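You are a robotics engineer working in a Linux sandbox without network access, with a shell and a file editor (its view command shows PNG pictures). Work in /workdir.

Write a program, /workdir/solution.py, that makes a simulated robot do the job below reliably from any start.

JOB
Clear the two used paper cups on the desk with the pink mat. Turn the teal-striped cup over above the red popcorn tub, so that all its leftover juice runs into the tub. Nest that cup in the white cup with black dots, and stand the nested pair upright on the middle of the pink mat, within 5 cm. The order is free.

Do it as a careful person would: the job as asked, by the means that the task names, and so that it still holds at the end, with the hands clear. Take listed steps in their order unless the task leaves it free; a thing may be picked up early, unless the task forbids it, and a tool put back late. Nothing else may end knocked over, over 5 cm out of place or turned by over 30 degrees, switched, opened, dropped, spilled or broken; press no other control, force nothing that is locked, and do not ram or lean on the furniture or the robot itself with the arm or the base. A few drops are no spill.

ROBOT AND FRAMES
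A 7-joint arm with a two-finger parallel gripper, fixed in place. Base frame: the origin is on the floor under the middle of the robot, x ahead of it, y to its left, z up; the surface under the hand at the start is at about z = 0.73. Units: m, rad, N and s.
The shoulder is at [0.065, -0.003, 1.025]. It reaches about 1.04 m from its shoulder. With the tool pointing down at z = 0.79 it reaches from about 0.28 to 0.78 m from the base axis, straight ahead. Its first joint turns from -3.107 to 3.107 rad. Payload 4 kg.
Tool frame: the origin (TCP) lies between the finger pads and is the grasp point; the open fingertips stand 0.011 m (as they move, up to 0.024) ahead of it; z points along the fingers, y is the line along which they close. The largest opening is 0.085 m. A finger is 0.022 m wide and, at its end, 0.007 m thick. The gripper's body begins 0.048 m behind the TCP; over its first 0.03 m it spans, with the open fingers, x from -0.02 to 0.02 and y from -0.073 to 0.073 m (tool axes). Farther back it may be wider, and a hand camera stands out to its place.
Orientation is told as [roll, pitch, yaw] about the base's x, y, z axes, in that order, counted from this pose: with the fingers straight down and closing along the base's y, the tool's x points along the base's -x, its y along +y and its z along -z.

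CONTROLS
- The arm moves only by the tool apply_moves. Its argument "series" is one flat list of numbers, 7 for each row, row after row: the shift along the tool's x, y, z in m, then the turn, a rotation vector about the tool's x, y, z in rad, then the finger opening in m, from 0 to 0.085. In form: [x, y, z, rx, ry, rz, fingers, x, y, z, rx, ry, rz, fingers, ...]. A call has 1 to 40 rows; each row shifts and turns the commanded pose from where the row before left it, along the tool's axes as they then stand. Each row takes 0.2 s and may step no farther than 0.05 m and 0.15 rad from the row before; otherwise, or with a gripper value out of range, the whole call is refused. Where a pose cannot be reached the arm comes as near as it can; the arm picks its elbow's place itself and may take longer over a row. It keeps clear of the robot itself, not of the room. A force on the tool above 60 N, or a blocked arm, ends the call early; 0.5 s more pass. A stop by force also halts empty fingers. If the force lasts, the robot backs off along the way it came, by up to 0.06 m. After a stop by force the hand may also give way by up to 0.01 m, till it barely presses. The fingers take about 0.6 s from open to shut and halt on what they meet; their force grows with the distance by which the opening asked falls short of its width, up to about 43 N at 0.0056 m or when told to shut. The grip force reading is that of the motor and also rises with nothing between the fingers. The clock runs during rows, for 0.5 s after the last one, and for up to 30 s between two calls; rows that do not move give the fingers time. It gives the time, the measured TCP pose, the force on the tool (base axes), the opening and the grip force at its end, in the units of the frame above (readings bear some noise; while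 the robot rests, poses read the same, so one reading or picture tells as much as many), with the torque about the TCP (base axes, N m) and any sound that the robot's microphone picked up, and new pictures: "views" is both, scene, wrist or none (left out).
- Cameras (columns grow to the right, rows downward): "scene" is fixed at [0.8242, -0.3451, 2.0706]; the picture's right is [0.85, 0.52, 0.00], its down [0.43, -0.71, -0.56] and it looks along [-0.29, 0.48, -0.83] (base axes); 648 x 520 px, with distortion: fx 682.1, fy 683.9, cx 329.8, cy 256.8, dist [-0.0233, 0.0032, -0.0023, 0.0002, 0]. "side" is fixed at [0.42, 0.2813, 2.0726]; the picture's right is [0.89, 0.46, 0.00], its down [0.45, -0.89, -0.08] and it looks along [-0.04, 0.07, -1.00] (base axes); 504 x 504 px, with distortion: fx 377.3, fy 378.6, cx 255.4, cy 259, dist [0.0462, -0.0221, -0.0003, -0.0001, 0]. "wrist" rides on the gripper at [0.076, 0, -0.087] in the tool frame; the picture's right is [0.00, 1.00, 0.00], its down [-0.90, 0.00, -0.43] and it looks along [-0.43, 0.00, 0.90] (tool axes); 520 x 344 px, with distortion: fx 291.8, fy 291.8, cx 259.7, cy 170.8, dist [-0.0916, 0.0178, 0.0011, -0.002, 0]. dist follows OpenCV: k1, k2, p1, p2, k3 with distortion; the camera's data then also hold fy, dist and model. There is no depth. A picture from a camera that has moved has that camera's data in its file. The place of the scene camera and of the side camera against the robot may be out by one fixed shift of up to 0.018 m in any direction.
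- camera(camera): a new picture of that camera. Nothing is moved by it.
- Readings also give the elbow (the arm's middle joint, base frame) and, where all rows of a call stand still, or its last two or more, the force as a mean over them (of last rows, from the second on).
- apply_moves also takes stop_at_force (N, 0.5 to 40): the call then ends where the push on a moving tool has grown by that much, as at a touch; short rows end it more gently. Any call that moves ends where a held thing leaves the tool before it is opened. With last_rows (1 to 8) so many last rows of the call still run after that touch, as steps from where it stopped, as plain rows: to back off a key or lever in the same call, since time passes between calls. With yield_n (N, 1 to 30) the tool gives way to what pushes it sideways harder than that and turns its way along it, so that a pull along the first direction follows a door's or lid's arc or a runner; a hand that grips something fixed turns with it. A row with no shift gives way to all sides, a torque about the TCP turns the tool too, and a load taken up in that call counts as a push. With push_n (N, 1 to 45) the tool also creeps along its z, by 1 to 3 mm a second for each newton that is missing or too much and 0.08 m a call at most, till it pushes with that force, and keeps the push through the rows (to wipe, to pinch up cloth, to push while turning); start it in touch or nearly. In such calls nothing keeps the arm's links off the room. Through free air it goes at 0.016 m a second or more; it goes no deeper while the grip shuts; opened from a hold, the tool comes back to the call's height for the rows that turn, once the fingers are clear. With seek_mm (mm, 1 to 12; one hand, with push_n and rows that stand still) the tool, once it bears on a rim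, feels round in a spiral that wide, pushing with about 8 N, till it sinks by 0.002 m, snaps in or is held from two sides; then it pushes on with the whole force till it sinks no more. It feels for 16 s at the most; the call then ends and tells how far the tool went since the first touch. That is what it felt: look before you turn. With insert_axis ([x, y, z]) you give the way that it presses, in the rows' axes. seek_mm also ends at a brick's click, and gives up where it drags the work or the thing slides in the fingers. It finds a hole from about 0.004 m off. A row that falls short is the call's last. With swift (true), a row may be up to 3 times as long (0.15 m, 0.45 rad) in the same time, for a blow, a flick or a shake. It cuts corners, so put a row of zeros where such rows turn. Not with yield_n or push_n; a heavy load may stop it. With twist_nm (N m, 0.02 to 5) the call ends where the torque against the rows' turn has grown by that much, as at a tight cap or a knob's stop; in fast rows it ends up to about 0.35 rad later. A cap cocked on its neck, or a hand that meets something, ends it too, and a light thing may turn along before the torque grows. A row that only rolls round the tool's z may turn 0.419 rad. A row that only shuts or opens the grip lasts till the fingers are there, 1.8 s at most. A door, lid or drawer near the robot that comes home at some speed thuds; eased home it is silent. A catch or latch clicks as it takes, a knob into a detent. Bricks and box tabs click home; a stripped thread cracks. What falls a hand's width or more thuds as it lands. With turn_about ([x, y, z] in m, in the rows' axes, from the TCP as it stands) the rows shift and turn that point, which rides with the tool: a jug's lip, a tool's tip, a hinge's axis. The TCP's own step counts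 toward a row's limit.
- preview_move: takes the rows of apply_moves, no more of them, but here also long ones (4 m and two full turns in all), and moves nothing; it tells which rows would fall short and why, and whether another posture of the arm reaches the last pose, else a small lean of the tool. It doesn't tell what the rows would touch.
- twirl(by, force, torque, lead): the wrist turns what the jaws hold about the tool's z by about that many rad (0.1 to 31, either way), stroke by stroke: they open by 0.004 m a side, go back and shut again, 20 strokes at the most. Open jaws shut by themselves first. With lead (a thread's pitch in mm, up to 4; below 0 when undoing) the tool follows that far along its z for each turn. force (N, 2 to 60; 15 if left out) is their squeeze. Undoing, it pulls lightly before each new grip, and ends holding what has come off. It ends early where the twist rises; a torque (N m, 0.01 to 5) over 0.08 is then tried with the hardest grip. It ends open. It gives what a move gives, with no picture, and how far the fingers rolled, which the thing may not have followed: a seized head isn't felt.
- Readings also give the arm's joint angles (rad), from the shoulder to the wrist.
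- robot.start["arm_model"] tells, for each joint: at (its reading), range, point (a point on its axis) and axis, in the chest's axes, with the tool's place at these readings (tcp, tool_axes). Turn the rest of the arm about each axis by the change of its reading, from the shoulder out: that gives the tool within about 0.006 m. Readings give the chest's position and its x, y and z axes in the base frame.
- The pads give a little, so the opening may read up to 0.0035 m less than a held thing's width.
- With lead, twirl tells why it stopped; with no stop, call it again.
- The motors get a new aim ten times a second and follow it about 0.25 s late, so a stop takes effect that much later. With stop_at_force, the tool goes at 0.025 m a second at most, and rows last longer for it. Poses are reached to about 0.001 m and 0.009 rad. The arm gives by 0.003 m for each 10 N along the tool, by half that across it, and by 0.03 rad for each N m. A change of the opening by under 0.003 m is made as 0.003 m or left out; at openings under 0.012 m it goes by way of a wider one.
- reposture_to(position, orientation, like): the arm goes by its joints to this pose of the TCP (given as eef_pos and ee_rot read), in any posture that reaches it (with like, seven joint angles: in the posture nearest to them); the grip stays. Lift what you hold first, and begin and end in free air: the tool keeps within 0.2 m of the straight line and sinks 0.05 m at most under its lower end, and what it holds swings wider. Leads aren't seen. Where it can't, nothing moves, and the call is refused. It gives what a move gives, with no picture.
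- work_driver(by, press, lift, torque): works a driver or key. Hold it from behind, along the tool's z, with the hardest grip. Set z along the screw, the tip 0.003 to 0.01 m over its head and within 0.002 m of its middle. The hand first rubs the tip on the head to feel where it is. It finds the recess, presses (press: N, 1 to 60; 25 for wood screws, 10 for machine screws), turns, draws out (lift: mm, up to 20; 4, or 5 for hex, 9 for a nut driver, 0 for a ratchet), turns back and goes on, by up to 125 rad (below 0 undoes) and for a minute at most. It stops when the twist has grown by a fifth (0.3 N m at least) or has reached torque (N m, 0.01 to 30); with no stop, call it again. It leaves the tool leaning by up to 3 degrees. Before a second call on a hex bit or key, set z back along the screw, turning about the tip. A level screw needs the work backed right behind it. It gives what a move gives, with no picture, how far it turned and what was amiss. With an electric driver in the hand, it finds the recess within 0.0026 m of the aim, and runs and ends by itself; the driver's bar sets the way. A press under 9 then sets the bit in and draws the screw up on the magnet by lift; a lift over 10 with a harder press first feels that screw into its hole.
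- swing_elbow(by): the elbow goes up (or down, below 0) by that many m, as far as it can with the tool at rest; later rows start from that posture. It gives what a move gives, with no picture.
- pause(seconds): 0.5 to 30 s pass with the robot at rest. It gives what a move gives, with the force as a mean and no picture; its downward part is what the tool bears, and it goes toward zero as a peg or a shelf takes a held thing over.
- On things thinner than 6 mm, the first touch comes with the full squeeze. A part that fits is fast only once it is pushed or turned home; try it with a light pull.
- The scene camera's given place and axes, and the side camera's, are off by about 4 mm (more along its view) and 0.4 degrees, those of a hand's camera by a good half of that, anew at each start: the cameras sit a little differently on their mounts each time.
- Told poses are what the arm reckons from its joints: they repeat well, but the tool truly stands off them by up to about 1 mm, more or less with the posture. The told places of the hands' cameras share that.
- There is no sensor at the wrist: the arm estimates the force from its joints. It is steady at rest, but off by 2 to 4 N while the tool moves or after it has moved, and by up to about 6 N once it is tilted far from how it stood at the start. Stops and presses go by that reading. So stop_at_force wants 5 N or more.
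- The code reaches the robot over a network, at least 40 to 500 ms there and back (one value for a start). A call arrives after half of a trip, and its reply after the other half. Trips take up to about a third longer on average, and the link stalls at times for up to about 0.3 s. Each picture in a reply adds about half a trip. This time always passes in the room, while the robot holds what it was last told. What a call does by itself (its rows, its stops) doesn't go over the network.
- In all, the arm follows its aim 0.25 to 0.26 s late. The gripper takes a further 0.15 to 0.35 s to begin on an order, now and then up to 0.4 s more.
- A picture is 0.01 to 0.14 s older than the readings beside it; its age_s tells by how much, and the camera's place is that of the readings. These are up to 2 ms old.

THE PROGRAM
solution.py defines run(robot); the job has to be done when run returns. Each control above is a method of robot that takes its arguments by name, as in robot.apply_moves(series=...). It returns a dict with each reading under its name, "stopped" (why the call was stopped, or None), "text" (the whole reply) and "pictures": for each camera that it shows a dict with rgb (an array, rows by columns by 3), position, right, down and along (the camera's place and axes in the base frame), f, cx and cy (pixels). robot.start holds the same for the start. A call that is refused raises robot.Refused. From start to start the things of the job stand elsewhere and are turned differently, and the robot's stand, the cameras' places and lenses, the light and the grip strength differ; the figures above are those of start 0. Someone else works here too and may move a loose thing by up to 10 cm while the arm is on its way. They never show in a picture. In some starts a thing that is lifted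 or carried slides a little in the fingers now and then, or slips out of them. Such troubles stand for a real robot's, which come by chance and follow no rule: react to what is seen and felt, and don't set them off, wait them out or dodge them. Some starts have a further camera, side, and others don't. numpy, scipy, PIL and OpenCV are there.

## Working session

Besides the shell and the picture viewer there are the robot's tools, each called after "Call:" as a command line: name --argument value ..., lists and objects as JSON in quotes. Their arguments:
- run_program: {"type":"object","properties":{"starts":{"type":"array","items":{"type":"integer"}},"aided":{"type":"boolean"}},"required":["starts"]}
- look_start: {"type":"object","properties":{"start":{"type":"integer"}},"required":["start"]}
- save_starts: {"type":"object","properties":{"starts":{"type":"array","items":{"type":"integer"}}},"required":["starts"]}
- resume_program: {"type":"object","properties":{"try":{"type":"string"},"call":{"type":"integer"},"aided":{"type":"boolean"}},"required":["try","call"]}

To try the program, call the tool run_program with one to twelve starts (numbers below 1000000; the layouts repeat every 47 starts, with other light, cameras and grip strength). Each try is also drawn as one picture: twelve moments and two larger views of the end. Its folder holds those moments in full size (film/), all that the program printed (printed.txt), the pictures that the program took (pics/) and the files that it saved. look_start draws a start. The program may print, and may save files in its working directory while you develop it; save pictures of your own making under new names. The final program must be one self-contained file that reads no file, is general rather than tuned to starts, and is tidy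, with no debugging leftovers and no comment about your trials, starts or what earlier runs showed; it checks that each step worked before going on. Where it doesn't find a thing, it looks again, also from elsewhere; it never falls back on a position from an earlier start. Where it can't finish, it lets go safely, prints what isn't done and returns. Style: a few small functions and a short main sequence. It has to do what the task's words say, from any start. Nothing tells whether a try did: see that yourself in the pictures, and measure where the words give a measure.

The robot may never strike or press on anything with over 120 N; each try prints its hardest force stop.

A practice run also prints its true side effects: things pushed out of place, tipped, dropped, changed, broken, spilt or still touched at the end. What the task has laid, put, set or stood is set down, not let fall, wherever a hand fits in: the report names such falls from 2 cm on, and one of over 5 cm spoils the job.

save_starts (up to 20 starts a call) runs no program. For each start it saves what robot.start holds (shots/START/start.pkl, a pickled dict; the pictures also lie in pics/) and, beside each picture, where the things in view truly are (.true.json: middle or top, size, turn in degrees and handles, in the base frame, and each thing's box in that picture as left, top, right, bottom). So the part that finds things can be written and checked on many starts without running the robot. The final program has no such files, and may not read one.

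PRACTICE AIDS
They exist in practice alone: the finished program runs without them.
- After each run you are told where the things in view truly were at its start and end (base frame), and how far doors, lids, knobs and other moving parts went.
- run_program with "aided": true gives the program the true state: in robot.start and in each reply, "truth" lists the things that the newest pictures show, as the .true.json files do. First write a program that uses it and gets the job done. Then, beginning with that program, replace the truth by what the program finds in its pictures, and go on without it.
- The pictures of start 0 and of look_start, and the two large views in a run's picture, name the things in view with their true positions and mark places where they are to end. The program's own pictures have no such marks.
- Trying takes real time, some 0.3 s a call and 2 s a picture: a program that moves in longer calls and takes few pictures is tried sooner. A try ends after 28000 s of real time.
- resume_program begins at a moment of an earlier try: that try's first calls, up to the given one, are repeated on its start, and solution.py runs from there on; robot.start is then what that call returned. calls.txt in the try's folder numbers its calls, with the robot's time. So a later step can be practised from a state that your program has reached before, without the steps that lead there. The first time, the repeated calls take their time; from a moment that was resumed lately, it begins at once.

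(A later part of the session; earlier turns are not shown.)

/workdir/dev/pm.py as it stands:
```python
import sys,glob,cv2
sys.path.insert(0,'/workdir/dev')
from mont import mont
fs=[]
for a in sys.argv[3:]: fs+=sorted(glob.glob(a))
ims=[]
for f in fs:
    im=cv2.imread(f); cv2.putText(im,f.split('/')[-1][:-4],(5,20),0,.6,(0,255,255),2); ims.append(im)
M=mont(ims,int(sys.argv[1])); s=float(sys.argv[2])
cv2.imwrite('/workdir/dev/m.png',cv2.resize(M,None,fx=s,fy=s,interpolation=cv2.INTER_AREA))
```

```bash
cd /workdir; sed -n 330,900p dev/main.py
```

```text
    r, g, b = np.moveaxis(colours({**pic, "rgb": cv2.GaussianBlur(pic["rgb"], (0, 0), 3)}, points) + 8, -1, 0)
    red = (r > 1.33 * g) & (r > 1.15 * b) & (b > 0.8 * g)
    beyond = np.linalg.norm(points - rim, axis=2)[red] - RADIUS["tub"]
    return np.sum(abs(beyond + 0.01) < 0.01) > 30 + np.sum(beyond > 0.015)


def looks_like(pic, kind, rim):
    """Whether the walls under a rim have the colours of that kind of thing."""
    if kind == "tub":
        r, g, b = wall(pic, rim, RADIUS[kind] - 0.005, (-np.pi, np.pi), (0, 0.008))
        return r.size > 100 and np.mean((r > 1.33 * np.maximum(g, b)) & (b > 0.8 * g)) > 0.25
    inside = wall(pic, rim, CUP_R, (np.pi - 0.8, np.pi + 0.8), (0.005, 0.018))
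    band = wall(pic, rim, CUP_R, (-0.8, 0.8), (0.005, BAND - 0.005))
    body = wall(pic, rim - (HEIGHT[kind] - CUP_H) * UP, CUP_R, (-0.8, 0.8), (0.015, 0.06))
    slant = apart(pic["position"], rim) / (pic["position"] - rim)[2]
    if slant < 0.26 or min(inside.shape[1], band.shape[1], body.shape[1]) < 200:
        return False
    paper = np.median(inside, axis=1)
    if paper.min() < 0.7 * paper.max() or paper.max() < 70:
        return False
    teal_band, teal_body = (np.mean(g / r > 1.1 * max(paper[1] / paper[0], 1)) for r, g, _ in (band, body))
    shade = body.sum(0)
    dotted = teal_body < 0.02 and (slant < 0.45 or np.percentile(shade, 3) < 0.85 * np.median(shade))
    return {"teal": teal_body > 0.1, "dotted": dotted, "pair": dotted and teal_band > 0.1}[kind]


def spot(pic, kind, centre, reach, least, possible):
    """The rim of the clearest standing thing of that kind at a possible place within reach of centre, or None."""
    for rim, score in circles(pic, centre, reach, RADIUS[kind], 0.003):
        if score < least - 0.12:
            return None
        if not possible(rim):
            continue
        rim, outline = (rim, score) if kind == "tub" else fit_standing(pic, rim, HEIGHT[kind])
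        if (score + outline) / 2 > least and possible(rim) and looks_like(pic, kind, rim):
            if kind == "tub" or fit_lying(pic, rim)[2] < outline + 0.05:
                return rim


def spot_lying(pic, centre, reach, possible):
    """Middle and lie of a cup on its side at a possible place within reach of centre, or None."""
    middles = (middle for middle, _ in circles(pic, at_height(centre, LYING_Z), reach, 0.036, 0.003))
    fits = [fit_lying(pic, middle) for middle in islice(filter(possible, middles), 8)]
    middle, lie, score = max(fits, key=lambda fit: fit[2], default=(None, None, 0))
    return (middle, lie) if score > 0.66 else None


def pink_area(pic, points):
    r, g, b = np.moveaxis(cv2.GaussianBlur(colours(pic, points), (0, 0), 1), -1, 0)
    pink = (r + b > 2.2 * g) & (r > 1.05 * g) & (b > 0.9 * g) & (g > 60) & (r < 1.7 * g)
    return cv2.morphologyEx(pink.astype(np.uint8), cv2.MORPH_OPEN, np.ones((7, 7)))


def mat_corners(pics):
    """The corners of the mat from as few of the pictures as show its whole extent, or None."""
    points, pink = grid(at_height(WORKSPACE, MAT_Z), 1.2, 0.004), 0
    for pic in pics:
        pink = pink | pink_area(pic, points)
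        count, labels, stats, _ = cv2.connectedComponentsWithStats(pink)
        pieces = sorted(range(1, count), key=lambda i: -stats[i, cv2.CC_STAT_AREA])
        for n in range(1, min(len(pieces), 3) + 1):
            box = cv2.minAreaRect(np.float32(points[np.isin(labels, pieces[:n])][:, :2]))
            if np.allclose(sorted(box[1]), MAT_SIZE, atol=0.035):
                return cv2.boxPoints(box)


def finger_offset(pic, p, R):
    """How far to the side the hand camera shows the fingers' plane of symmetry."""
    y, z = np.meshgrid(np.linspace(-0.07, 0.07, 281), np.linspace(-0.025, 0.01, 36))
    shade = np.log(colours(pic, p + np.dstack([0 * y, y, z]) @ R.T).sum(2))
    mirrored = -sum(np.convolve(row, row) for row in np.nan_to_num(np.gradient(shade, axis=1)))
    return 0.00025 * (mirrored[280 - 32:280 + 33].argmax() - 32)


def has_juice(pic, rim):
    r, g, b = np.moveaxis(colours(pic, grid(rim - 0.06 * UP, 0.016, 0.002)), -1, 0)
    return np.mean((b < 0.45 * r) & (r > g)) > 0.12


def held_tilt(pic, p, R, side):
    """The angle by which the held, empty cup has swung forward in the pinch, from the dark crease round its bottom."""
    heading, bottom = bearing(R[:, 2]), held_cup(R, side)[0] - (CUP_H - 0.004) * UP
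    shifts = grid(np.zeros(3), 0.02, 0.001).reshape(-1, 1, 3)
    rays = np.array([ahead(heading - side * angle) for angle in np.linspace(0.4, 1.7, 24)])
    inner, crease, outer = (np.log(colours(pic, p + bottom + shifts + r * rays).sum(2)) for r in (0.023, 0.026, 0.029))
    shift = shifts[np.nansum((inner + outer - 2 * crease).clip(-0.3, 0.3), 1).argmax(), 0]
    return shift @ ahead(heading) / -bottom[2]


def close_circle(pic, centre, radius, cell):
    """Place and score of a circle so close to the camera that its apparent size is uncertain."""
    found = [next(circles(pic, centre, 0.025, radius * scale, cell), (centre, 0)) for scale in (0.93, 0.965, 1)]
    return max(found, key=lambda circle: circle[1])


# ---------------------------------------------------------------- the robot

class Arm:
    """Moves the tool through base-frame poses (position, axes)."""

    def __init__(self, robot):
        self.robot, self.reading, self.opening = robot, robot.start, OPEN
        self.held, self.side, self.offsets = None, 1, []

    def pose(self):
        turned = Rotation.from_euler("xyz", self.reading["ee_rot"]).as_matrix()
        return np.array(self.reading["eef_pos"]), turned @ TOOL_DOWN

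    def held_rim(self):
        p, R = self.pose()
        return p + held_cup(R, self.side)[0]

    def picture(self, camera="wrist"):
        pic = self.robot.camera(camera=camera)["pictures"][camera]
        if camera != "wrist":
            return pic
        if not self.held:
            self.offsets.append(finger_offset(pic, *self.pose()))
        return {**pic, "position": pic["position"] - np.median(self.offsets) * np.asarray(pic["right"])}

    def fingers(self, opening):
        """Sets the opening and gives the fingers time until their readings are steady."""
        self.opening = opening
        for rows in (4, 1, 2, 2, 2):
            before = self.reading["width"]
            self.reading = self.robot.apply_moves(series=[0, 0, 0, 0, 0, 0, opening] * rows)
            if rows < 4 and abs(self.reading["width"] - before) < 0.0007 and not self.reading["stopped"]:
                return

    def gripping(self):
        return self.reading["width"] > 0.002 and self.reading["finger_force"] > 1

    def check_bite(self):
        """The deeper the flat pads reach into the round cup, the wider they stand."""
        if self.reading["width"] < 0.004:
            raise Trouble("the cup has slid too far down in the fingers")

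    def check_grip(self):
        if self.held and (self.reading["stopped"] or not self.gripping()):
            self.fingers(self.opening)
            if not self.gripping():
                self.held = None
                raise Trouble("the cup slipped out of the fingers")

    def send(self, steps, **options):
        """Goes through poses that lie a row apart, in one call."""
        (p, R), rows = self.pose(), []
        for q, Q in steps:
            rows += [*R.T @ (q - p), *Rotation.from_matrix(R.T @ Q).as_rotvec(), self.opening]
            p, R = q, Q
        self.reading = self.robot.apply_moves(series=[float(x) for x in rows], **options)
        stop = self.reading["stopped"]
        self.check_grip()
        return stop

    def follow(self, way, step=0.045, angle=0.13):
        """Goes through the poses in straight steps; raises Trouble if stopped, or if a held cup is lost."""
        steps = in_steps([self.pose()] + way, step, angle)
        for _ in range(8):
            stop, (p, R) = self.send(steps[:40]), self.pose()
            misses = [np.linalg.norm(q - p) + 0.1 * np.linalg.norm(Q - R) for q, Q in steps[:40]]
            if stop and "left the tool" in stop:
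                steps = in_steps([(p, R)] + steps[int(np.argmin(misses)):], step, angle)
            elif stop or misses[-1] > 0.015:
                raise Trouble(f"the arm did not get there ({stop})")
            else:
                steps = steps[40:]
            if not steps:
                return
        raise Trouble("the move was stopped again and again")

    def lower(self, p, R):
        """Lowers the held cup to a pose, or until it touches down shortly before."""
        for _ in range(3):
            stop = self.send(in_steps([self.pose(), (p, R)], 0.004, 0.05)[:40], stop_at_force=7)
            if not stop or "left the tool" not in stop:
                break
        if self.pose()[0][2] > p[2] + 0.016:
            raise Trouble("the cup met something on its way down")

    def rise(self):
        """Goes straight up to travel height."""
        p, R = self.pose()
        if p[2] < TRAVEL_Z - 0.005:
            self.follow([(at_height(p, TRAVEL_Z), R)])

    def swing(self, p, R):
        """Goes by the joints to a pose in the elbow-up posture. Returns whether the arm found a way."""
        try:
            self.reading = self.robot.reposture_to(
                position=p.tolist(), like=joints(p, R).tolist(),
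                orientation=Rotation.from_matrix(R @ TOOL_DOWN).as_euler("xyz").tolist())
        except self.robot.Refused:
            return False
        return not self.reading["stopped"]

    def travel(self, p, R):
        """Takes the hand over everything to a pose, in hops that are short enough to keep its height."""
        self.rise()
        way = arc(self.pose(), (at_height(p, max(p[2], TRAVEL_Z)), R), 40)
        for pose, following in zip(way, way[1:] + [None]):
            if following is None or hop(self.reading["joint angles"], joints(*following)) > 1.4:
                if not self.swing(*pose):
                    self.follow([pose], step=0.025)
        self.follow([(p, R)], step=0.025)

    def take_posture(self, azimuth):
        """Brings the arm from any posture to the elbow-up one, high over the desk."""
        for offset, z in ((0, 1.1), (0, 1.2), (0.4, 1.15), (-0.4, 1.15)):
            if self.swing(at_height(0.7 * ahead(azimuth + offset), z), facing(azimuth + offset, 0.5)):
                return
        raise Trouble("the arm finds no way to its working posture")


class Desk:
    """Where the things are, as last seen; None for a thing that is in the hand or has to be searched for."""

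    def __init__(self, arm):
        self.arm, self.at, self.corners = arm, dict.fromkeys(("teal", "dotted", "tub")), None
        self.bias, self.open_side = np.zeros(3), np.zeros(3)
        self.poured, self.spilt, self.fallen = False, False, None
        self.ruled_out, self.tub_doubted_at = [], []

    def views(self):
        """Yields pictures of the desk: from the fixed cameras, then from the hand, the nearest views first."""
        for camera in ("scene", "side"):
            if camera in self.arm.robot.start["pictures"]:
                pic = self.arm.picture(camera)
                yield {**pic, "position": pic["position"] + self.bias}
        here = bearing(self.arm.pose()[0])
        for azimuth in sorted(np.linspace(-0.9, 1.5, 7), key=lambda azimuth: abs(azimuth - here)):
            for reach, pitch in ((0.42, 1.1), (0.59, 0.72)):
                self.arm.rise()
                if self.arm.swing(at_height(reach * ahead(azimuth), 1.12), facing(azimuth, pitch)):
                    yield self.arm.picture()

    def search(self, kind):
        """Finds a thing anywhere on the desk; an emptied teal cup may also be in the dotted one, on the mat."""
        self.at[kind] = None
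        for pic in self.views():
            for sought in ("pair", kind) if kind == "teal" and self.poured else (kind,):
                centre, reach = (self.middle(), 0.25) if sought == "pair" else (WORKSPACE, WORKSPACE_R)
                centre = at_height(centre, DESK_Z + HEIGHT[sought])
                rim = spot(pic, sought, centre, reach, 0.53, partial(self.possible, sought))
                if rim is not None:
                    return self.note(sought, rim)
            lying = HEIGHT[kind] == CUP_H and spot_lying(pic, WORKSPACE, WORKSPACE_R, partial(self.possible, "lying"))
            if lying:
                self.fallen = kind, lying[0]
                raise Trouble(f"{NAME[kind]} has fallen over")
        self.ruled_out = []
        raise Trouble(f"{NAME[kind]} is nowhere to be seen")

    def note(self, kind, place):
        """Notes that a thing stands at a place; the pair takes the place of its two cups."""
        if kind == "pair":
            self.at = {"tub": self.at["tub"]}
        self.at[kind] = self.standing(kind, place)

    def survey(self):
        """Finds whatever is not known."""
        if self.corners is None:
            self.corners = mat_corners(self.views())
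        if self.corners is None:
            raise Trouble("the pink mat is nowhere to be seen")
        for kind in ("tub", "pair", "teal", "dotted"):
            if kind in self.at and self.at[kind] is None:
                self.search(kind)
        self.open_side = ahead(bearing(self.at["tub"] - self.middle()))

    def middle(self):
        return at_height(self.corners.mean(0) + self.bias[:2], MAT_Z)

    def possible(self, kind, place):
        """Whether a thing can be at a place: in reach, behind the desk's edge (along which the mat runs), in
        nothing else, and not where the hand camera has already looked for it in vain."""
        across = min(np.diff(self.corners[:3], axis=0), key=np.linalg.norm)
        across = ahead(bearing(across * np.sign(across @ self.middle()[:2])))
        taken = self.obstacles(kind, "dotted") if kind == "pair" else self.obstacles(kind)
        taken += [(rim, 0.04) for missed, rim in self.ruled_out if missed == kind]
        if self.arm.held:
            taken.append((self.arm.held_rim(), CUP_R / 2))
        return (apart(place, SHOULDER) < 1.05 and (place - self.middle()) @ across > -MAT_SIZE[0] / 2 - 0.07
                and all(apart(place, rim) > radius for rim, radius in taken))

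    def standing(self, kind, place):
        """The rim of a thing that stands at a place, on the mat or on the bare desk."""
        on_mat = cv2.pointPolygonTest(self.corners, (place - self.bias)[:2].tolist(), False) > 0
        return at_height(place, (MAT_Z if on_mat else DESK_Z) + HEIGHT[kind])

    def look(self):
        """Follows things that were moved and learns the scene camera's bias. Returns the kinds the hand camera saw."""
        wrist, scene = self.arm.picture(), self.arm.picture("scene")
        corners = mat_corners([scene])
        if corners is not None:
            self.corners = corners
        seen = set()
        for kind, rim in self.at.items():
            if rim is None:
                continue
            possible = partial(self.possible, kind)
            near = spot(wrist, kind, rim, 0.13, 0.48, possible)
            if near is not None:
                seen.add(kind)
                self.at[kind] = self.standing(kind, near)
                far = spot(scene, kind, near, 0.06, 0.48, possible)
                self.bias = self.bias if far is None else near - far
            else:
                far = spot(scene, kind, rim - self.bias, 0.13, 0.6, possible)
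                if far is not None and apart(far + self.bias, rim) > 0.03:
                    self.at[kind] = self.standing(kind, far + self.bias)
        return seen

    def obstacles(self, *but):
        return [(rim, RADIUS[kind]) for kind, rim in self.at.items() if kind not in but and rim is not None]

    def plan(self, way_to, rim, sides, but=None):
        """The heading and side of the best way to a rim."""
        ways = {(heading, side): way_to(rim, heading, side) for heading in HEADINGS for side in sides}
        return best_way(ways, self.obstacles(but), self.open_side)

    def free_place(self):
        """A place on the mat that is off its middle, in easy reach and away from the other things."""
        def worth(place):
            gaps = [apart(place, rim) - radius for rim, radius in self.obstacles()]
            return min([0.12] + gaps) - 0.3 * abs(np.hypot(*place[:2]) - 0.6) - 0.02 * bearing(place)
        return max((self.middle() + 0.19 * ahead(heading) for heading in HEADINGS), key=worth)


# ---------------------------------------------------------------- handling

def carry(arm, desk, pose):
    arm.follow(carry_way(arm.pose(), pose, arm.side, desk.obstacles()))


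def approach(arm, desk, kind, way_to, sides):
    """Goes to the start of a way to a thing, until the thing is seen there and the way is clear.
    Returns the way's heading and side."""
    for _ in range(6):
        expected = desk.at[kind]
        choice = desk.plan(way_to, expected, sides, kind)
        way = way_to(expected, *choice)
        room = min(gaps(way, desk.obstacles(kind)).min() - 0.004, 0.03)
        if arm.held:
            carry(arm, desk, way[0])
        else:
            arm.travel(*way[0])
        seen = kind in desk.look()
        way = way_to(desk.at[kind], *choice)
        if apart(desk.at[kind], expected) > 0.03 or gaps(way, desk.obstacles(kind)).min() < room:
            continue
        if seen:
            return choice
        if arm.held:
            break
        desk.ruled_out.append((kind, expected))
        desk.search(kind)
    desk.at[kind] = None
    raise Trouble(f"{NAME[kind]} was not where it seemed to be")


def grasp(arm, desk, kind, heading, side):
    """Pinches the wall of an approached cup, once it is seen to stand still."""
    expected, arm.opening = desk.at[kind], AJAR
    arm.follow(pick_way(expected, heading, side)[1:2], step=0.03)
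    pic = arm.picture()
    rim, score = close_circle(pic, expected, CUP_R, 0.003)
    if score < 0.45 or apart(rim, expected) > 0.008:
        raise Trouble(f"{NAME[kind]} has moved")
    p, R = pinch(close_circle(pic, rim, CUP_R, 0.001)[0], heading, side)
    arm.follow([(p + 0.022 * UP - 0.01 * ahead(heading), R), (p, R)], step=0.02)
    arm.fingers(0.0)
    if not arm.gripping():
        raise Trouble(f"the fingers did not take {NAME[kind]}")


def pick(arm, desk, kind, heading, side):
    grasp(arm, desk, kind, heading, side)
    arm.held, arm.side, desk.at[kind] = kind, side, None
    p, R = arm.pose()
    arm.follow([(p + 0.015 * UP, R)], step=0.008)


def let_go(arm):
    arm.held = None
    arm.fingers(AJAR)
    p, R = arm.pose()
    arm.follow([(p + 0.04 * UP, R)], step=0.02)


def set_down(arm, desk, place):
    """Stands the held cup at a place."""
    rim = desk.standing(arm.held, place)
    above, seat, _ = set_down_way(rim, *desk.plan(set_down_way, rim, [arm.side]))
    carry(arm, desk, above)
    arm.lower(*seat)
    desk.note(arm.held, place)
    let_go(arm)


def pour(arm, desk, heading):
    """Turns the held cup over above the tub and upright again. The tub has to show under the cup's lip,
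    unless an earlier doubt was cleared by finding it at the same place again."""
    tub = desk.at["tub"]
    way = pour_way(tub, heading, arm.side)
    carry(arm, desk, way[0])
    arm.check_bite()
    if arm.side * (joints(*way[0])[6] - arm.reading["joint angles"][6]) > 1:
        raise Trouble("the wrist has no room left to turn the cup over")
    arm.follow(way[:9], step=0.025, angle=0.1)
    if not any(apart(tub, place) < 0.015 for place in desk.tub_doubted_at) and not tub_in_place(arm.picture(), tub):
        desk.tub_doubted_at.append(tub)
        arm.follow(way[7::-1], step=0.025, angle=0.1)
        raise Trouble("the tub does not show under the cup")
    arm.follow(way[9:24], step=0.02, angle=0.05)
    arm.follow(way[24:] + way[-1:] * 10, step=0.02, angle=0.1)
    arm.follow(way[:0:-3] + way[:1], angle=0.145)


def nest(arm, desk):
    """Straightens the held cup above the dotted one, lowers it in and lets go."""
    heading, side = approach(arm, desk, "dotted", nest_way, [arm.side])
    arm.check_bite()
    _, rise, (above, R), (seat, _) = nest_way(desk.at["dotted"], heading, side)
    arm.follow([rise, (above, R)], step=0.035)
    R = turn(held_tilt(arm.picture(), *arm.pose(), side) * ahead(heading + np.pi / 2)) @ R
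    arm.follow([(above, R)], angle=0.08)
    arm.lower(seat, R)
    desk.note("pair", desk.at["dotted"])
    let_go(arm)


def make_safe(arm, desk):
    """Stands down what is held and takes the open hand up out of the way."""
    if arm.held:
        p, R = arm.pose()
        if held_cup(R, arm.side)[1][2] < 0.99:
            high = at_height(p, max(p[2], TRAVEL_Z))
            arm.follow([(high, R), (high, pinch(p, bearing(R[:, 2]), arm.side)[1])], step=0.03)
        set_down(arm, desk, desk.free_place())
    elif arm.opening < AJAR:
        let_go(arm)
    arm.rise()


def stand_up(arm, desk):
    """Takes the cup that has fallen over by the wall of its mouth and stands it on the mat."""
    (kind, place), desk.fallen, arm.opening = desk.fallen, None, AJAR
    azimuth = bearing(place)
    arm.travel(at_height(place - 0.1 * ahead(azimuth), TRAVEL_Z), facing(azimuth, 1.0))
    lying = spot_lying(arm.picture(), place, 0.13, partial(desk.possible, "lying"))
    if not lying:
        desk.ruled_out.append(("lying", place))
        raise Trouble("the fallen cup is not where it seemed to be")
    desk.spilt |= kind == "teal" and not desk.poured
    ways = {(heading, side): lying_way(*lying, heading, side) for heading in HEADINGS for side in SIDES}
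    heading, side = best_way(ways, desk.obstacles() + [(at_height(place, DESK_Z), 1.0)], 8 * UP)
    over, near, *_ = ways[heading, side]
    if strain(ways[heading, side]) > 8:
        raise Trouble("the mouth of the fallen cup is out of reach")
    arm.travel(*over)
    arm.follow([near], step=0.03)
    middle, lie, score = fit_lying(arm.picture(), *lying, ranges=[(0.008, 0.1)])
    if score < 0.55:
        raise Trouble("the fallen cup has rolled on")
    _, _, entry, seat, lifted = lying_way(middle, lie, heading, side)
    arm.follow([entry, seat], step=0.015)
    arm.fingers(0.0)
    arm.held, arm.side = kind, side
    arm.follow([lifted], step=0.03)
    arm.travel(*pinch(at_height(0.62 * ahead(azimuth), TRAVEL_Z), azimuth, side))
    set_down(arm, desk, desk.free_place())
    desk.at[kind] = None


# ---------------------------------------------------------------- the job

def get_ready(arm, desk):
    """find the things and take up a working posture"""
    desk.survey()
    arm.take_posture(bearing(desk.at["dotted"]))


def centre_dotted(arm, desk):
    """stand the dotted cup on the middle of the mat"""
    for _ in range(3):
        choice = approach(arm, desk, "dotted", pick_way, SIDES)
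        if apart(desk.at["dotted"], desk.middle()) < 0.022:
            return
        pick(arm, desk, "dotted", *choice)
        set_down(arm, desk, desk.middle())
    raise Trouble("the dotted cup does not stay on the middle of the mat")


def empty_teal(arm, desk):
    """pour the juice of the teal cup into the tub"""
    approach(arm, desk, "tub", pick_way, SIDES)
    headings = {side: desk.plan(partial(pour_way, step=34), desk.at["tub"], [side], "tub")[0] for side in SIDES}
    onward = {side: pour_way(desk.at["tub"], headings[side], side)[:1] for side in SIDES}
    choice = approach(arm, desk, "teal", lambda rim, heading, side: pick_way(rim, heading, side) + onward[side], SIDES)
    pick(arm, desk, "teal", *choice)
    pour(arm, desk, headings[arm.side])
    if has_juice(arm.picture(), arm.held_rim()):
        raise Trouble("there is still juice in the teal cup")
    desk.poured = True


def nest_teal(arm, desk):
    """nest the teal cup in the dotted one"""
    if "pair" not in desk.at:
        if not arm.held:
            approach(arm, desk, "dotted", pick_way, SIDES)
            pick(arm, desk, "teal", *approach(arm, desk, "teal", pick_way, SIDES))
        nest(arm, desk)
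    try:
        approach(arm, desk, "pair", pick_way, SIDES)
    except Trouble:
        desk.at = {"tub": desk.at["tub"], "teal": None, "dotted": None}
        raise


def centre_pair(arm, desk):
    """leave the nested pair on the middle of the mat"""
    for _ in range(3):
        choice = approach(arm, desk, "pair", pick_way, SIDES)
        shift = (desk.middle() - desk.at["pair"]) * FLAT
        if np.linalg.norm(shift) < 0.03:
            return
        grasp(arm, desk, "pair", *choice)
        p, R = arm.pose()
        arm.follow([(p + shift, R)], step=0.008)
        desk.note("pair", desk.middle())
        let_go(arm)
    raise Trouble("the nested pair does not stay on the middle of the mat")


def attempt(step, arm, desk, tries=12):
    """Runs a step until it works, looking anew for lost things in between. Returns whether it worked."""
    for again in range(tries):
        try:
            if again:
                make_safe(arm, desk)
                if desk.fallen:
                    stand_up(arm, desk)
                desk.survey()
            step(arm, desk)
            return True
        except (Trouble, arm.robot.Refused) as trouble:
            print(f"{step.__name__}: {trouble}")
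    return False


def run(robot):
    arm = Arm(robot)
    desk = Desk(arm)
    steps = [get_ready, centre_dotted, empty_teal, nest_teal, centre_pair]
    while steps and attempt(steps[0], arm, desk):
        steps.pop(0)
    if steps:
        try:
            make_safe(arm, desk)
        except (Trouble, robot.Refused) as trouble:
            print(f"make_safe: {trouble}")
    undone = [step.__doc__ for step in steps] + ["keep the juice off the desk"] * desk.spilt
    print("Not done: " + "; ".join(undone) if undone else "Done.")
```

```bash
cd /workdir; cat dev/wrap.py; cat dev/rec.py; cat dev/pp.py; echo; sed -n 70,135p runs/038_start193/trace.txt; cat runs/038_start193/printed.txt
```

```text
# ================= development logging only
import pickle as _pk, sys as _sys
_run = run
class _Log:
    def __init__(s, robot):
        s._r = robot; s.start = {**robot.start, 'pictures': {'scene': None, **robot.start.get('pictures', {})}}; s.Refused = robot.Refused; s.rec = []; s.n = 0; s.f = open('trace.txt', 'w'); s.last = None; s.T = None; s.off = None
    def __getattr__(s, name):
        def call(**k):
            r = getattr(s._r, name)(**k); s.n += 1
            fr = _sys._getframe(1); st = []
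            while fr and fr.f_code.co_name not in ('run', 'attempt'): st.append(fr.f_code.co_name); fr = fr.f_back
            line = '%d %s %s' % (s.n, '/'.join(st[::-1]), k.get('camera', len(k.get('series', [])) // 7))
            if 'eef_pos' in r:
                s.last = r
                line += ' t%.1f %s w%.1f f%.1f Fz%.0f' % (r['time_s'], np.round(r['eef_pos'], 3).tolist(), 1000 * r['width'], r['finger_force'], r['ft_force'][2])
            snap = False
            if 'truth' in r:
                T = ' '.join('%s%s/%d' % (t['name'][:1], t['centre'], t['tilt']) for t in r['truth'] if t['name'] in ('treat cup', 'popcorn tub'))
                cups = [t for t in r['truth'] if t['name'] == 'treat cup']
                if _D and _D[0].arm.held and cups and s.last:
                    p = np.array(s.last['eef_pos']); R = Rotation.from_euler('xyz', s.last['ee_rot']).as_matrix() @ TOOL_DOWN
                    t = min(cups, key=lambda t: np.linalg.norm(t['centre'] - p))
                    o, up = held_cup(R, _D[0].arm.side); off = 1000 * pinch(p, 0., _D[0].arm.side)[1] @ R.T @ (t['centre'] - p - o + .035 * up)
                    line += ' H%s/%d' % (np.round(off).astype(int).tolist(), t['tilt'])
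                    snap = name != 'camera' and (s.off is None or np.linalg.norm(off - s.off) > 3)
                    if snap: s.off = off
                else:
                    s.off = None
                    if T != s.T: line += ' T:' + T
                    s.T = T
            if r.get('stopped'): line += ' STOP ' + r['stopped'][:60]
            line += ''.join(' ##' + x for x in r['text'].split('\n') if 'sound' in x or 'heard' in x or 'short' in x)
            if 'eef_pos' in r: line += ' |q%s el%s' % (np.round(r['joint angles'], 1).tolist(), np.round(r['elbow'], 2).tolist())
            s.f.write(line + '\n'); s.f.flush()
            s.rec.append((s.n, name, '/'.join(st[::-1]), {a: b for a, b in r.items() if a != 'pictures'}, dict(_D[0].at) if _D else {}, list(r.get('pictures', {}))))
            if snap: s.camera(camera='wrist')
            return r
        return call
_D = []
_init = Desk.__init__
def _i(s, arm): _init(s, arm); _D.append(s)
Desk.__init__ = _i
def run(robot):
    r = _Log(robot)
    try: _run(r)
    finally: _pk.dump(r.rec, open('rec.pkl', 'wb'))
import sys,pickle,json,glob,os
sys.path.insert(0,'/workdir/dev')
from main import *
def load(run):
    """yields (n, where, camera, pic, last reading, truth, belief)"""
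    rec=pickle.load(open(run+'/rec.pkl','rb'))
    files=sorted(f for f in glob.glob(run+'/pics/*.json') if 'true' not in f and not os.path.basename(f).startswith('000'))
    last=None;i=0
    for n,name,where,r,at,cams in rec:
        if 'eef_pos' in r: last=r
        for c in cams:
            while not files[i].endswith('_'+c+'.json'): i+=1
            f=files[i];i+=1
            pic={k:(np.array(v) if isinstance(v,list) else v) for k,v in json.load(open(f)).items()}
            pic['rgb']=cv2.imread(f[:-5]+'.png')[:,:,::-1].copy(); pic['file']=f[:-5]+'.png'
            yield n,where,c,pic,last,r.get('truth'),at
def pose(l): return np.array(l['eef_pos']),Rotation.from_euler('xyz',l['ee_rot']).as_matrix()@TOOL_DOWN
from rec import *
import sys,os
fs=[]
for a in sys.argv[3:]:
    run,ns=a.split(':'); ns=[int(x) for x in ns.split(',')]
    fs+=[pic['file'] for n,w,c,pic,l,T,at in load('/workdir/runs/'+run) if n in ns]
os.system('python3 /workdir/dev/pm.py %s %s '%tuple(sys.argv[1:3])+' '.join(fs))

70 empty_teal/picture wrist
71 nest_teal/nest/approach/carry/follow/send 26 t140.1 [0.184, 0.522, 0.85] w5.1 f40.8 Fz3 |q[0.9, 0.7, -0.2, 2.2, 0.8, -0.6, -0.2] el[0.23, 0.2, 1.35]
72 nest_teal/nest/approach/look/picture wrist
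73 nest_teal/nest/approach/look/picture scene
74 nest_teal/nest/follow/send 5 t143.3 [0.176, 0.656, 0.897] w5.1 f39.8 Fz1 |q[0.9, 0.7, -0.4, 1.8, 1.0, -0.2, -0.5] el[0.24, 0.22, 1.34]
75 nest_teal/nest/picture wrist
76 nest_teal/nest/follow/send 2 t144.7 [0.176, 0.656, 0.897] w5.1 f41.0 Fz1 |q[0.8, 0.8, -0.7, 1.7, 1.1, 0.1, -0.6] el[0.28, 0.21, 1.31]
77 nest_teal/nest/lower/send 16 t148.8 [0.177, 0.657, 0.841] w5.1 f40.9 Fz0 STOP stopped in row 16: the force on the tool changed by as much  |q[1.0, 0.8, -0.4, 1.8, 1.1, -0.1, -0.6] el[0.24, 0.25, 1.31]
78 nest_teal/nest/lower/send/check_grip/fingers 4 t150.2 [0.177, 0.657, 0.842] w5.1 f40.7 Fz-0 |q[1.0, 0.8, -0.4, 1.8, 1.1, -0.1, -0.6] el[0.24, 0.25, 1.31]
79 nest_teal/nest/lower/send/check_grip/fingers 1 t151.1 [0.176, 0.657, 0.842] w5.1 f41.3 Fz1 |q[1.0, 0.8, -0.4, 1.8, 1.1, -0.1, -0.6] el[0.24, 0.25, 1.31]
80 nest_teal/nest/let_go/fingers 4 t153.2 [0.177, 0.657, 0.842] w35.9 f0.1 Fz0 |q[1.0, 0.8, -0.4, 1.8, 1.1, -0.1, -0.6] el[0.24, 0.25, 1.31]
81 nest_teal/nest/let_go/fingers 1 t154.1 [0.177, 0.657, 0.842] w35.9 f0.0 Fz0 |q[1.0, 0.8, -0.4, 1.8, 1.1, -0.1, -0.6] el[0.24, 0.25, 1.31]
82 nest_teal/nest/let_go/follow/send 3 t156.2 [0.175, 0.656, 0.88] w35.9 f0.1 Fz2 |q[0.8, 0.8, -0.7, 1.7, 1.1, 0.1, -0.6] el[0.27, 0.22, 1.31]
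83 nest_teal/approach/travel/rise/follow/send 2 t157.4 [0.175, 0.656, 0.96] w35.9 f0.0 Fz0 |q[0.7, 0.8, -1.0, 1.7, 1.0, 0.3, -0.4] el[0.3, 0.18, 1.32]
84 nest_teal/approach/travel/follow/send 7 t161.8 [0.106, 0.502, 0.96] w35.9 f0.0 Fz2 |q[1.4, 0.3, -0.1, 2.4, 0.0, -0.4, 0.1] el[0.08, 0.11, 1.43]
85 nest_teal/approach/travel/follow/send 1 t162.8 [0.106, 0.502, 0.96] w35.9 f0.1 Fz2 |q[1.4, 0.3, -0.1, 2.4, 0.0, -0.4, 0.1] el[0.08, 0.11, 1.43]
86 nest_teal/approach/look/picture wrist
87 nest_teal/approach/look/picture scene
88 nest_teal/approach/search/views/picture scene
89 nest_teal/approach/search/views/picture side
90 nest_teal/approach/search/views/swing 0 t169.7 [0.03, 0.419, 1.12] w35.9 f0.1 Fz0 |q[1.6, -0.1, -0.1, 1.8, 0.1, 1.0, -0.2] el[0.07, -0.03, 1.45]
91 nest_teal/approach/search/views/picture wrist
92 nest_teal/approach/search/views/swing 0 t172.5 [0.042, 0.589, 1.12] w35.9 f0.0 Fz0 |q[1.6, 0.2, -0.1, 1.8, 0.4, 0.4, -0.4] el[0.06, 0.07, 1.44]
93 nest_teal/approach/search/views/picture wrist
94 nest_teal/approach/search/views/swing 0 t175.6 [0.191, 0.374, 1.12] w35.9 f0.1 Fz1 |q[1.3, -0.1, -0.0, 1.8, 0.1, 1.0, -0.2] el[0.05, -0.05, 1.44]
95 nest_teal/approach/search/views/picture wrist
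96 nest_teal/approach/search/views/swing 0 t178.6 [0.268, 0.526, 1.12] w35.9 f0.0 Fz2 |q[1.2, 0.1, -0.0, 1.8, 0.4, 0.4, -0.4] el[0.08, 0.04, 1.44]
97 nest_teal/approach/search/views/picture wrist
98 nest_teal/approach/search/views/swing 0 t181.5 [0.321, 0.271, 1.12] w35.9 f0.1 Fz3 |q[0.9, -0.2, 0.0, 1.9, 0.1, 1.0, -0.2] el[0.02, -0.06, 1.44]
99 nest_teal/approach/search/views/picture wrist
100 nest_teal/approach/search/views/swing 0 t184.7 [0.451, 0.38, 1.12] w35.9 f0.0 Fz3 |q[0.8, 0.1, 0.0, 1.9, 0.3, 0.3, -0.3] el[0.08, 0.01, 1.44]
101 nest_teal/approach/search/views/picture wrist
102 nest_teal/approach/search/views/swing 0 t187.7 [0.401, 0.124, 1.12] w35.9 f0.1 Fz2 |q[0.4, -0.2, -0.0, 1.9, 0.0, 1.0, -0.1] el[-0.02, -0.04, 1.44]
103 nest_teal/approach/search/views/picture wrist
104 nest_teal/approach/search/views/swing 0 t190.8 [0.564, 0.174, 1.119] w35.9 f0.1 Fz2 |q[0.3, 0.0, -0.0, 1.9, 0.1, 0.3, -0.2] el[0.07, -0.0, 1.45]
105 nest_teal/approach/search/views/picture wrist
106 nest_teal/approach/search/views/swing 0 t193.8 [0.418, -0.042, 1.12] w35.9 f0.1 Fz2 |q[-0.1, -0.2, 0.0, 1.9, -0.0, 1.0, 0.0] el[-0.03, 0.0, 1.44]
107 nest_teal/approach/search/views/picture wrist
108 nest_teal/approach/search/views/swing 0 t196.9 [0.587, -0.059, 1.12] w35.9 f0.1 Fz3 |q[-0.1, 0.0, 0.0, 1.9, -0.1, 0.3, 0.1] el[0.07, -0.01, 1.44]
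109 nest_teal/approach/search/views/picture wrist
110 nest_teal/approach/search/views/swing 0 t200.0 [0.368, -0.201, 1.12] w35.9 f0.0 Fz4 |q[-0.6, -0.2, -0.0, 1.9, -0.1, 1.0, 0.2] el[-0.01, 0.04, 1.44]
111 nest_teal/approach/search/views/picture wrist
112 nest_teal/approach/search/views/swing 0 t203.0 [0.518, -0.283, 1.12] w35.9 f0.1 Fz2 |q[-0.6, 0.0, 0.0, 1.9, -0.2, 0.3, 0.3] el[0.07, -0.01, 1.44]
113 nest_teal/approach/search/views/picture wrist
114 nest_teal/approach/search/views/swing 0 t206.1 [0.261, -0.329, 1.12] w35.9 f0.1 Fz3 |q[-1.1, -0.2, 0.0, 1.9, -0.1, 1.0, 0.2] el[0.02, 0.05, 1.44]
115 nest_teal/approach/search/views/picture wrist
116 nest_teal/approach/search/views/swing 0 t209.1 [0.367, -0.462, 1.119] w35.9 f0.1 Fz4 |q[-1.0, 0.1, 0.0, 1.9, -0.3, 0.3, 0.4] el[0.07, -0.03, 1.44]
117 nest_teal/approach/search/views/picture wrist
118 survey/search/views/picture scene
119 nest_teal/approach/travel/swing 0 t215.2 [0.558, 0.205, 1.029] w35.9 f0.1 Fz2 |q[0.3, 0.2, -0.1, 2.1, 0.7, -0.0, -0.8] el[0.13, 0.02, 1.44]
120 nest_teal/approach/travel/swing 0 t219.0 [0.124, 0.52, 0.96] w35.9 f0.0 Fz0 |q[1.4, 0.3, -0.0, 2.3, -0.0, -0.3, -0.1] el[0.08, 0.12, 1.43]
121 nest_teal/approach/travel/follow/send 1 t219.9 [0.125, 0.52, 0.961] w35.9 f0.0 Fz1 |q[1.4, 0.3, -0.0, 2.3, -0.0, -0.3, -0.1] el[0.08, 0.12, 1.43]
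122 nest_teal/approach/look/picture wrist
123 nest_teal/approach/look/picture scene
124 centre_pair/approach/travel/follow/send 3 t224.2 [0.099, 0.504, 0.96] w35.9 f0.0 Fz1 |q[1.4, 0.3, -0.1, 2.4, -0.1, -0.4, 0.2] el[0.08, 0.11, 1.43]
125 centre_pair/approach/travel/follow/send 1 t225.2 [0.098, 0.504, 0.96] w35.9 f0.1 Fz2 |q[1.4, 0.3, -0.1, 2.3, -0.0, -0.4, 0.2] el[0.08, 0.11, 1.43]
126 centre_pair/approach/look/picture wrist
127 centre_pair/approach/look/picture scene
empty_teal: the cup slipped out of the fingers
nest_teal: the nested pair is nowhere to be seen
Done.
```

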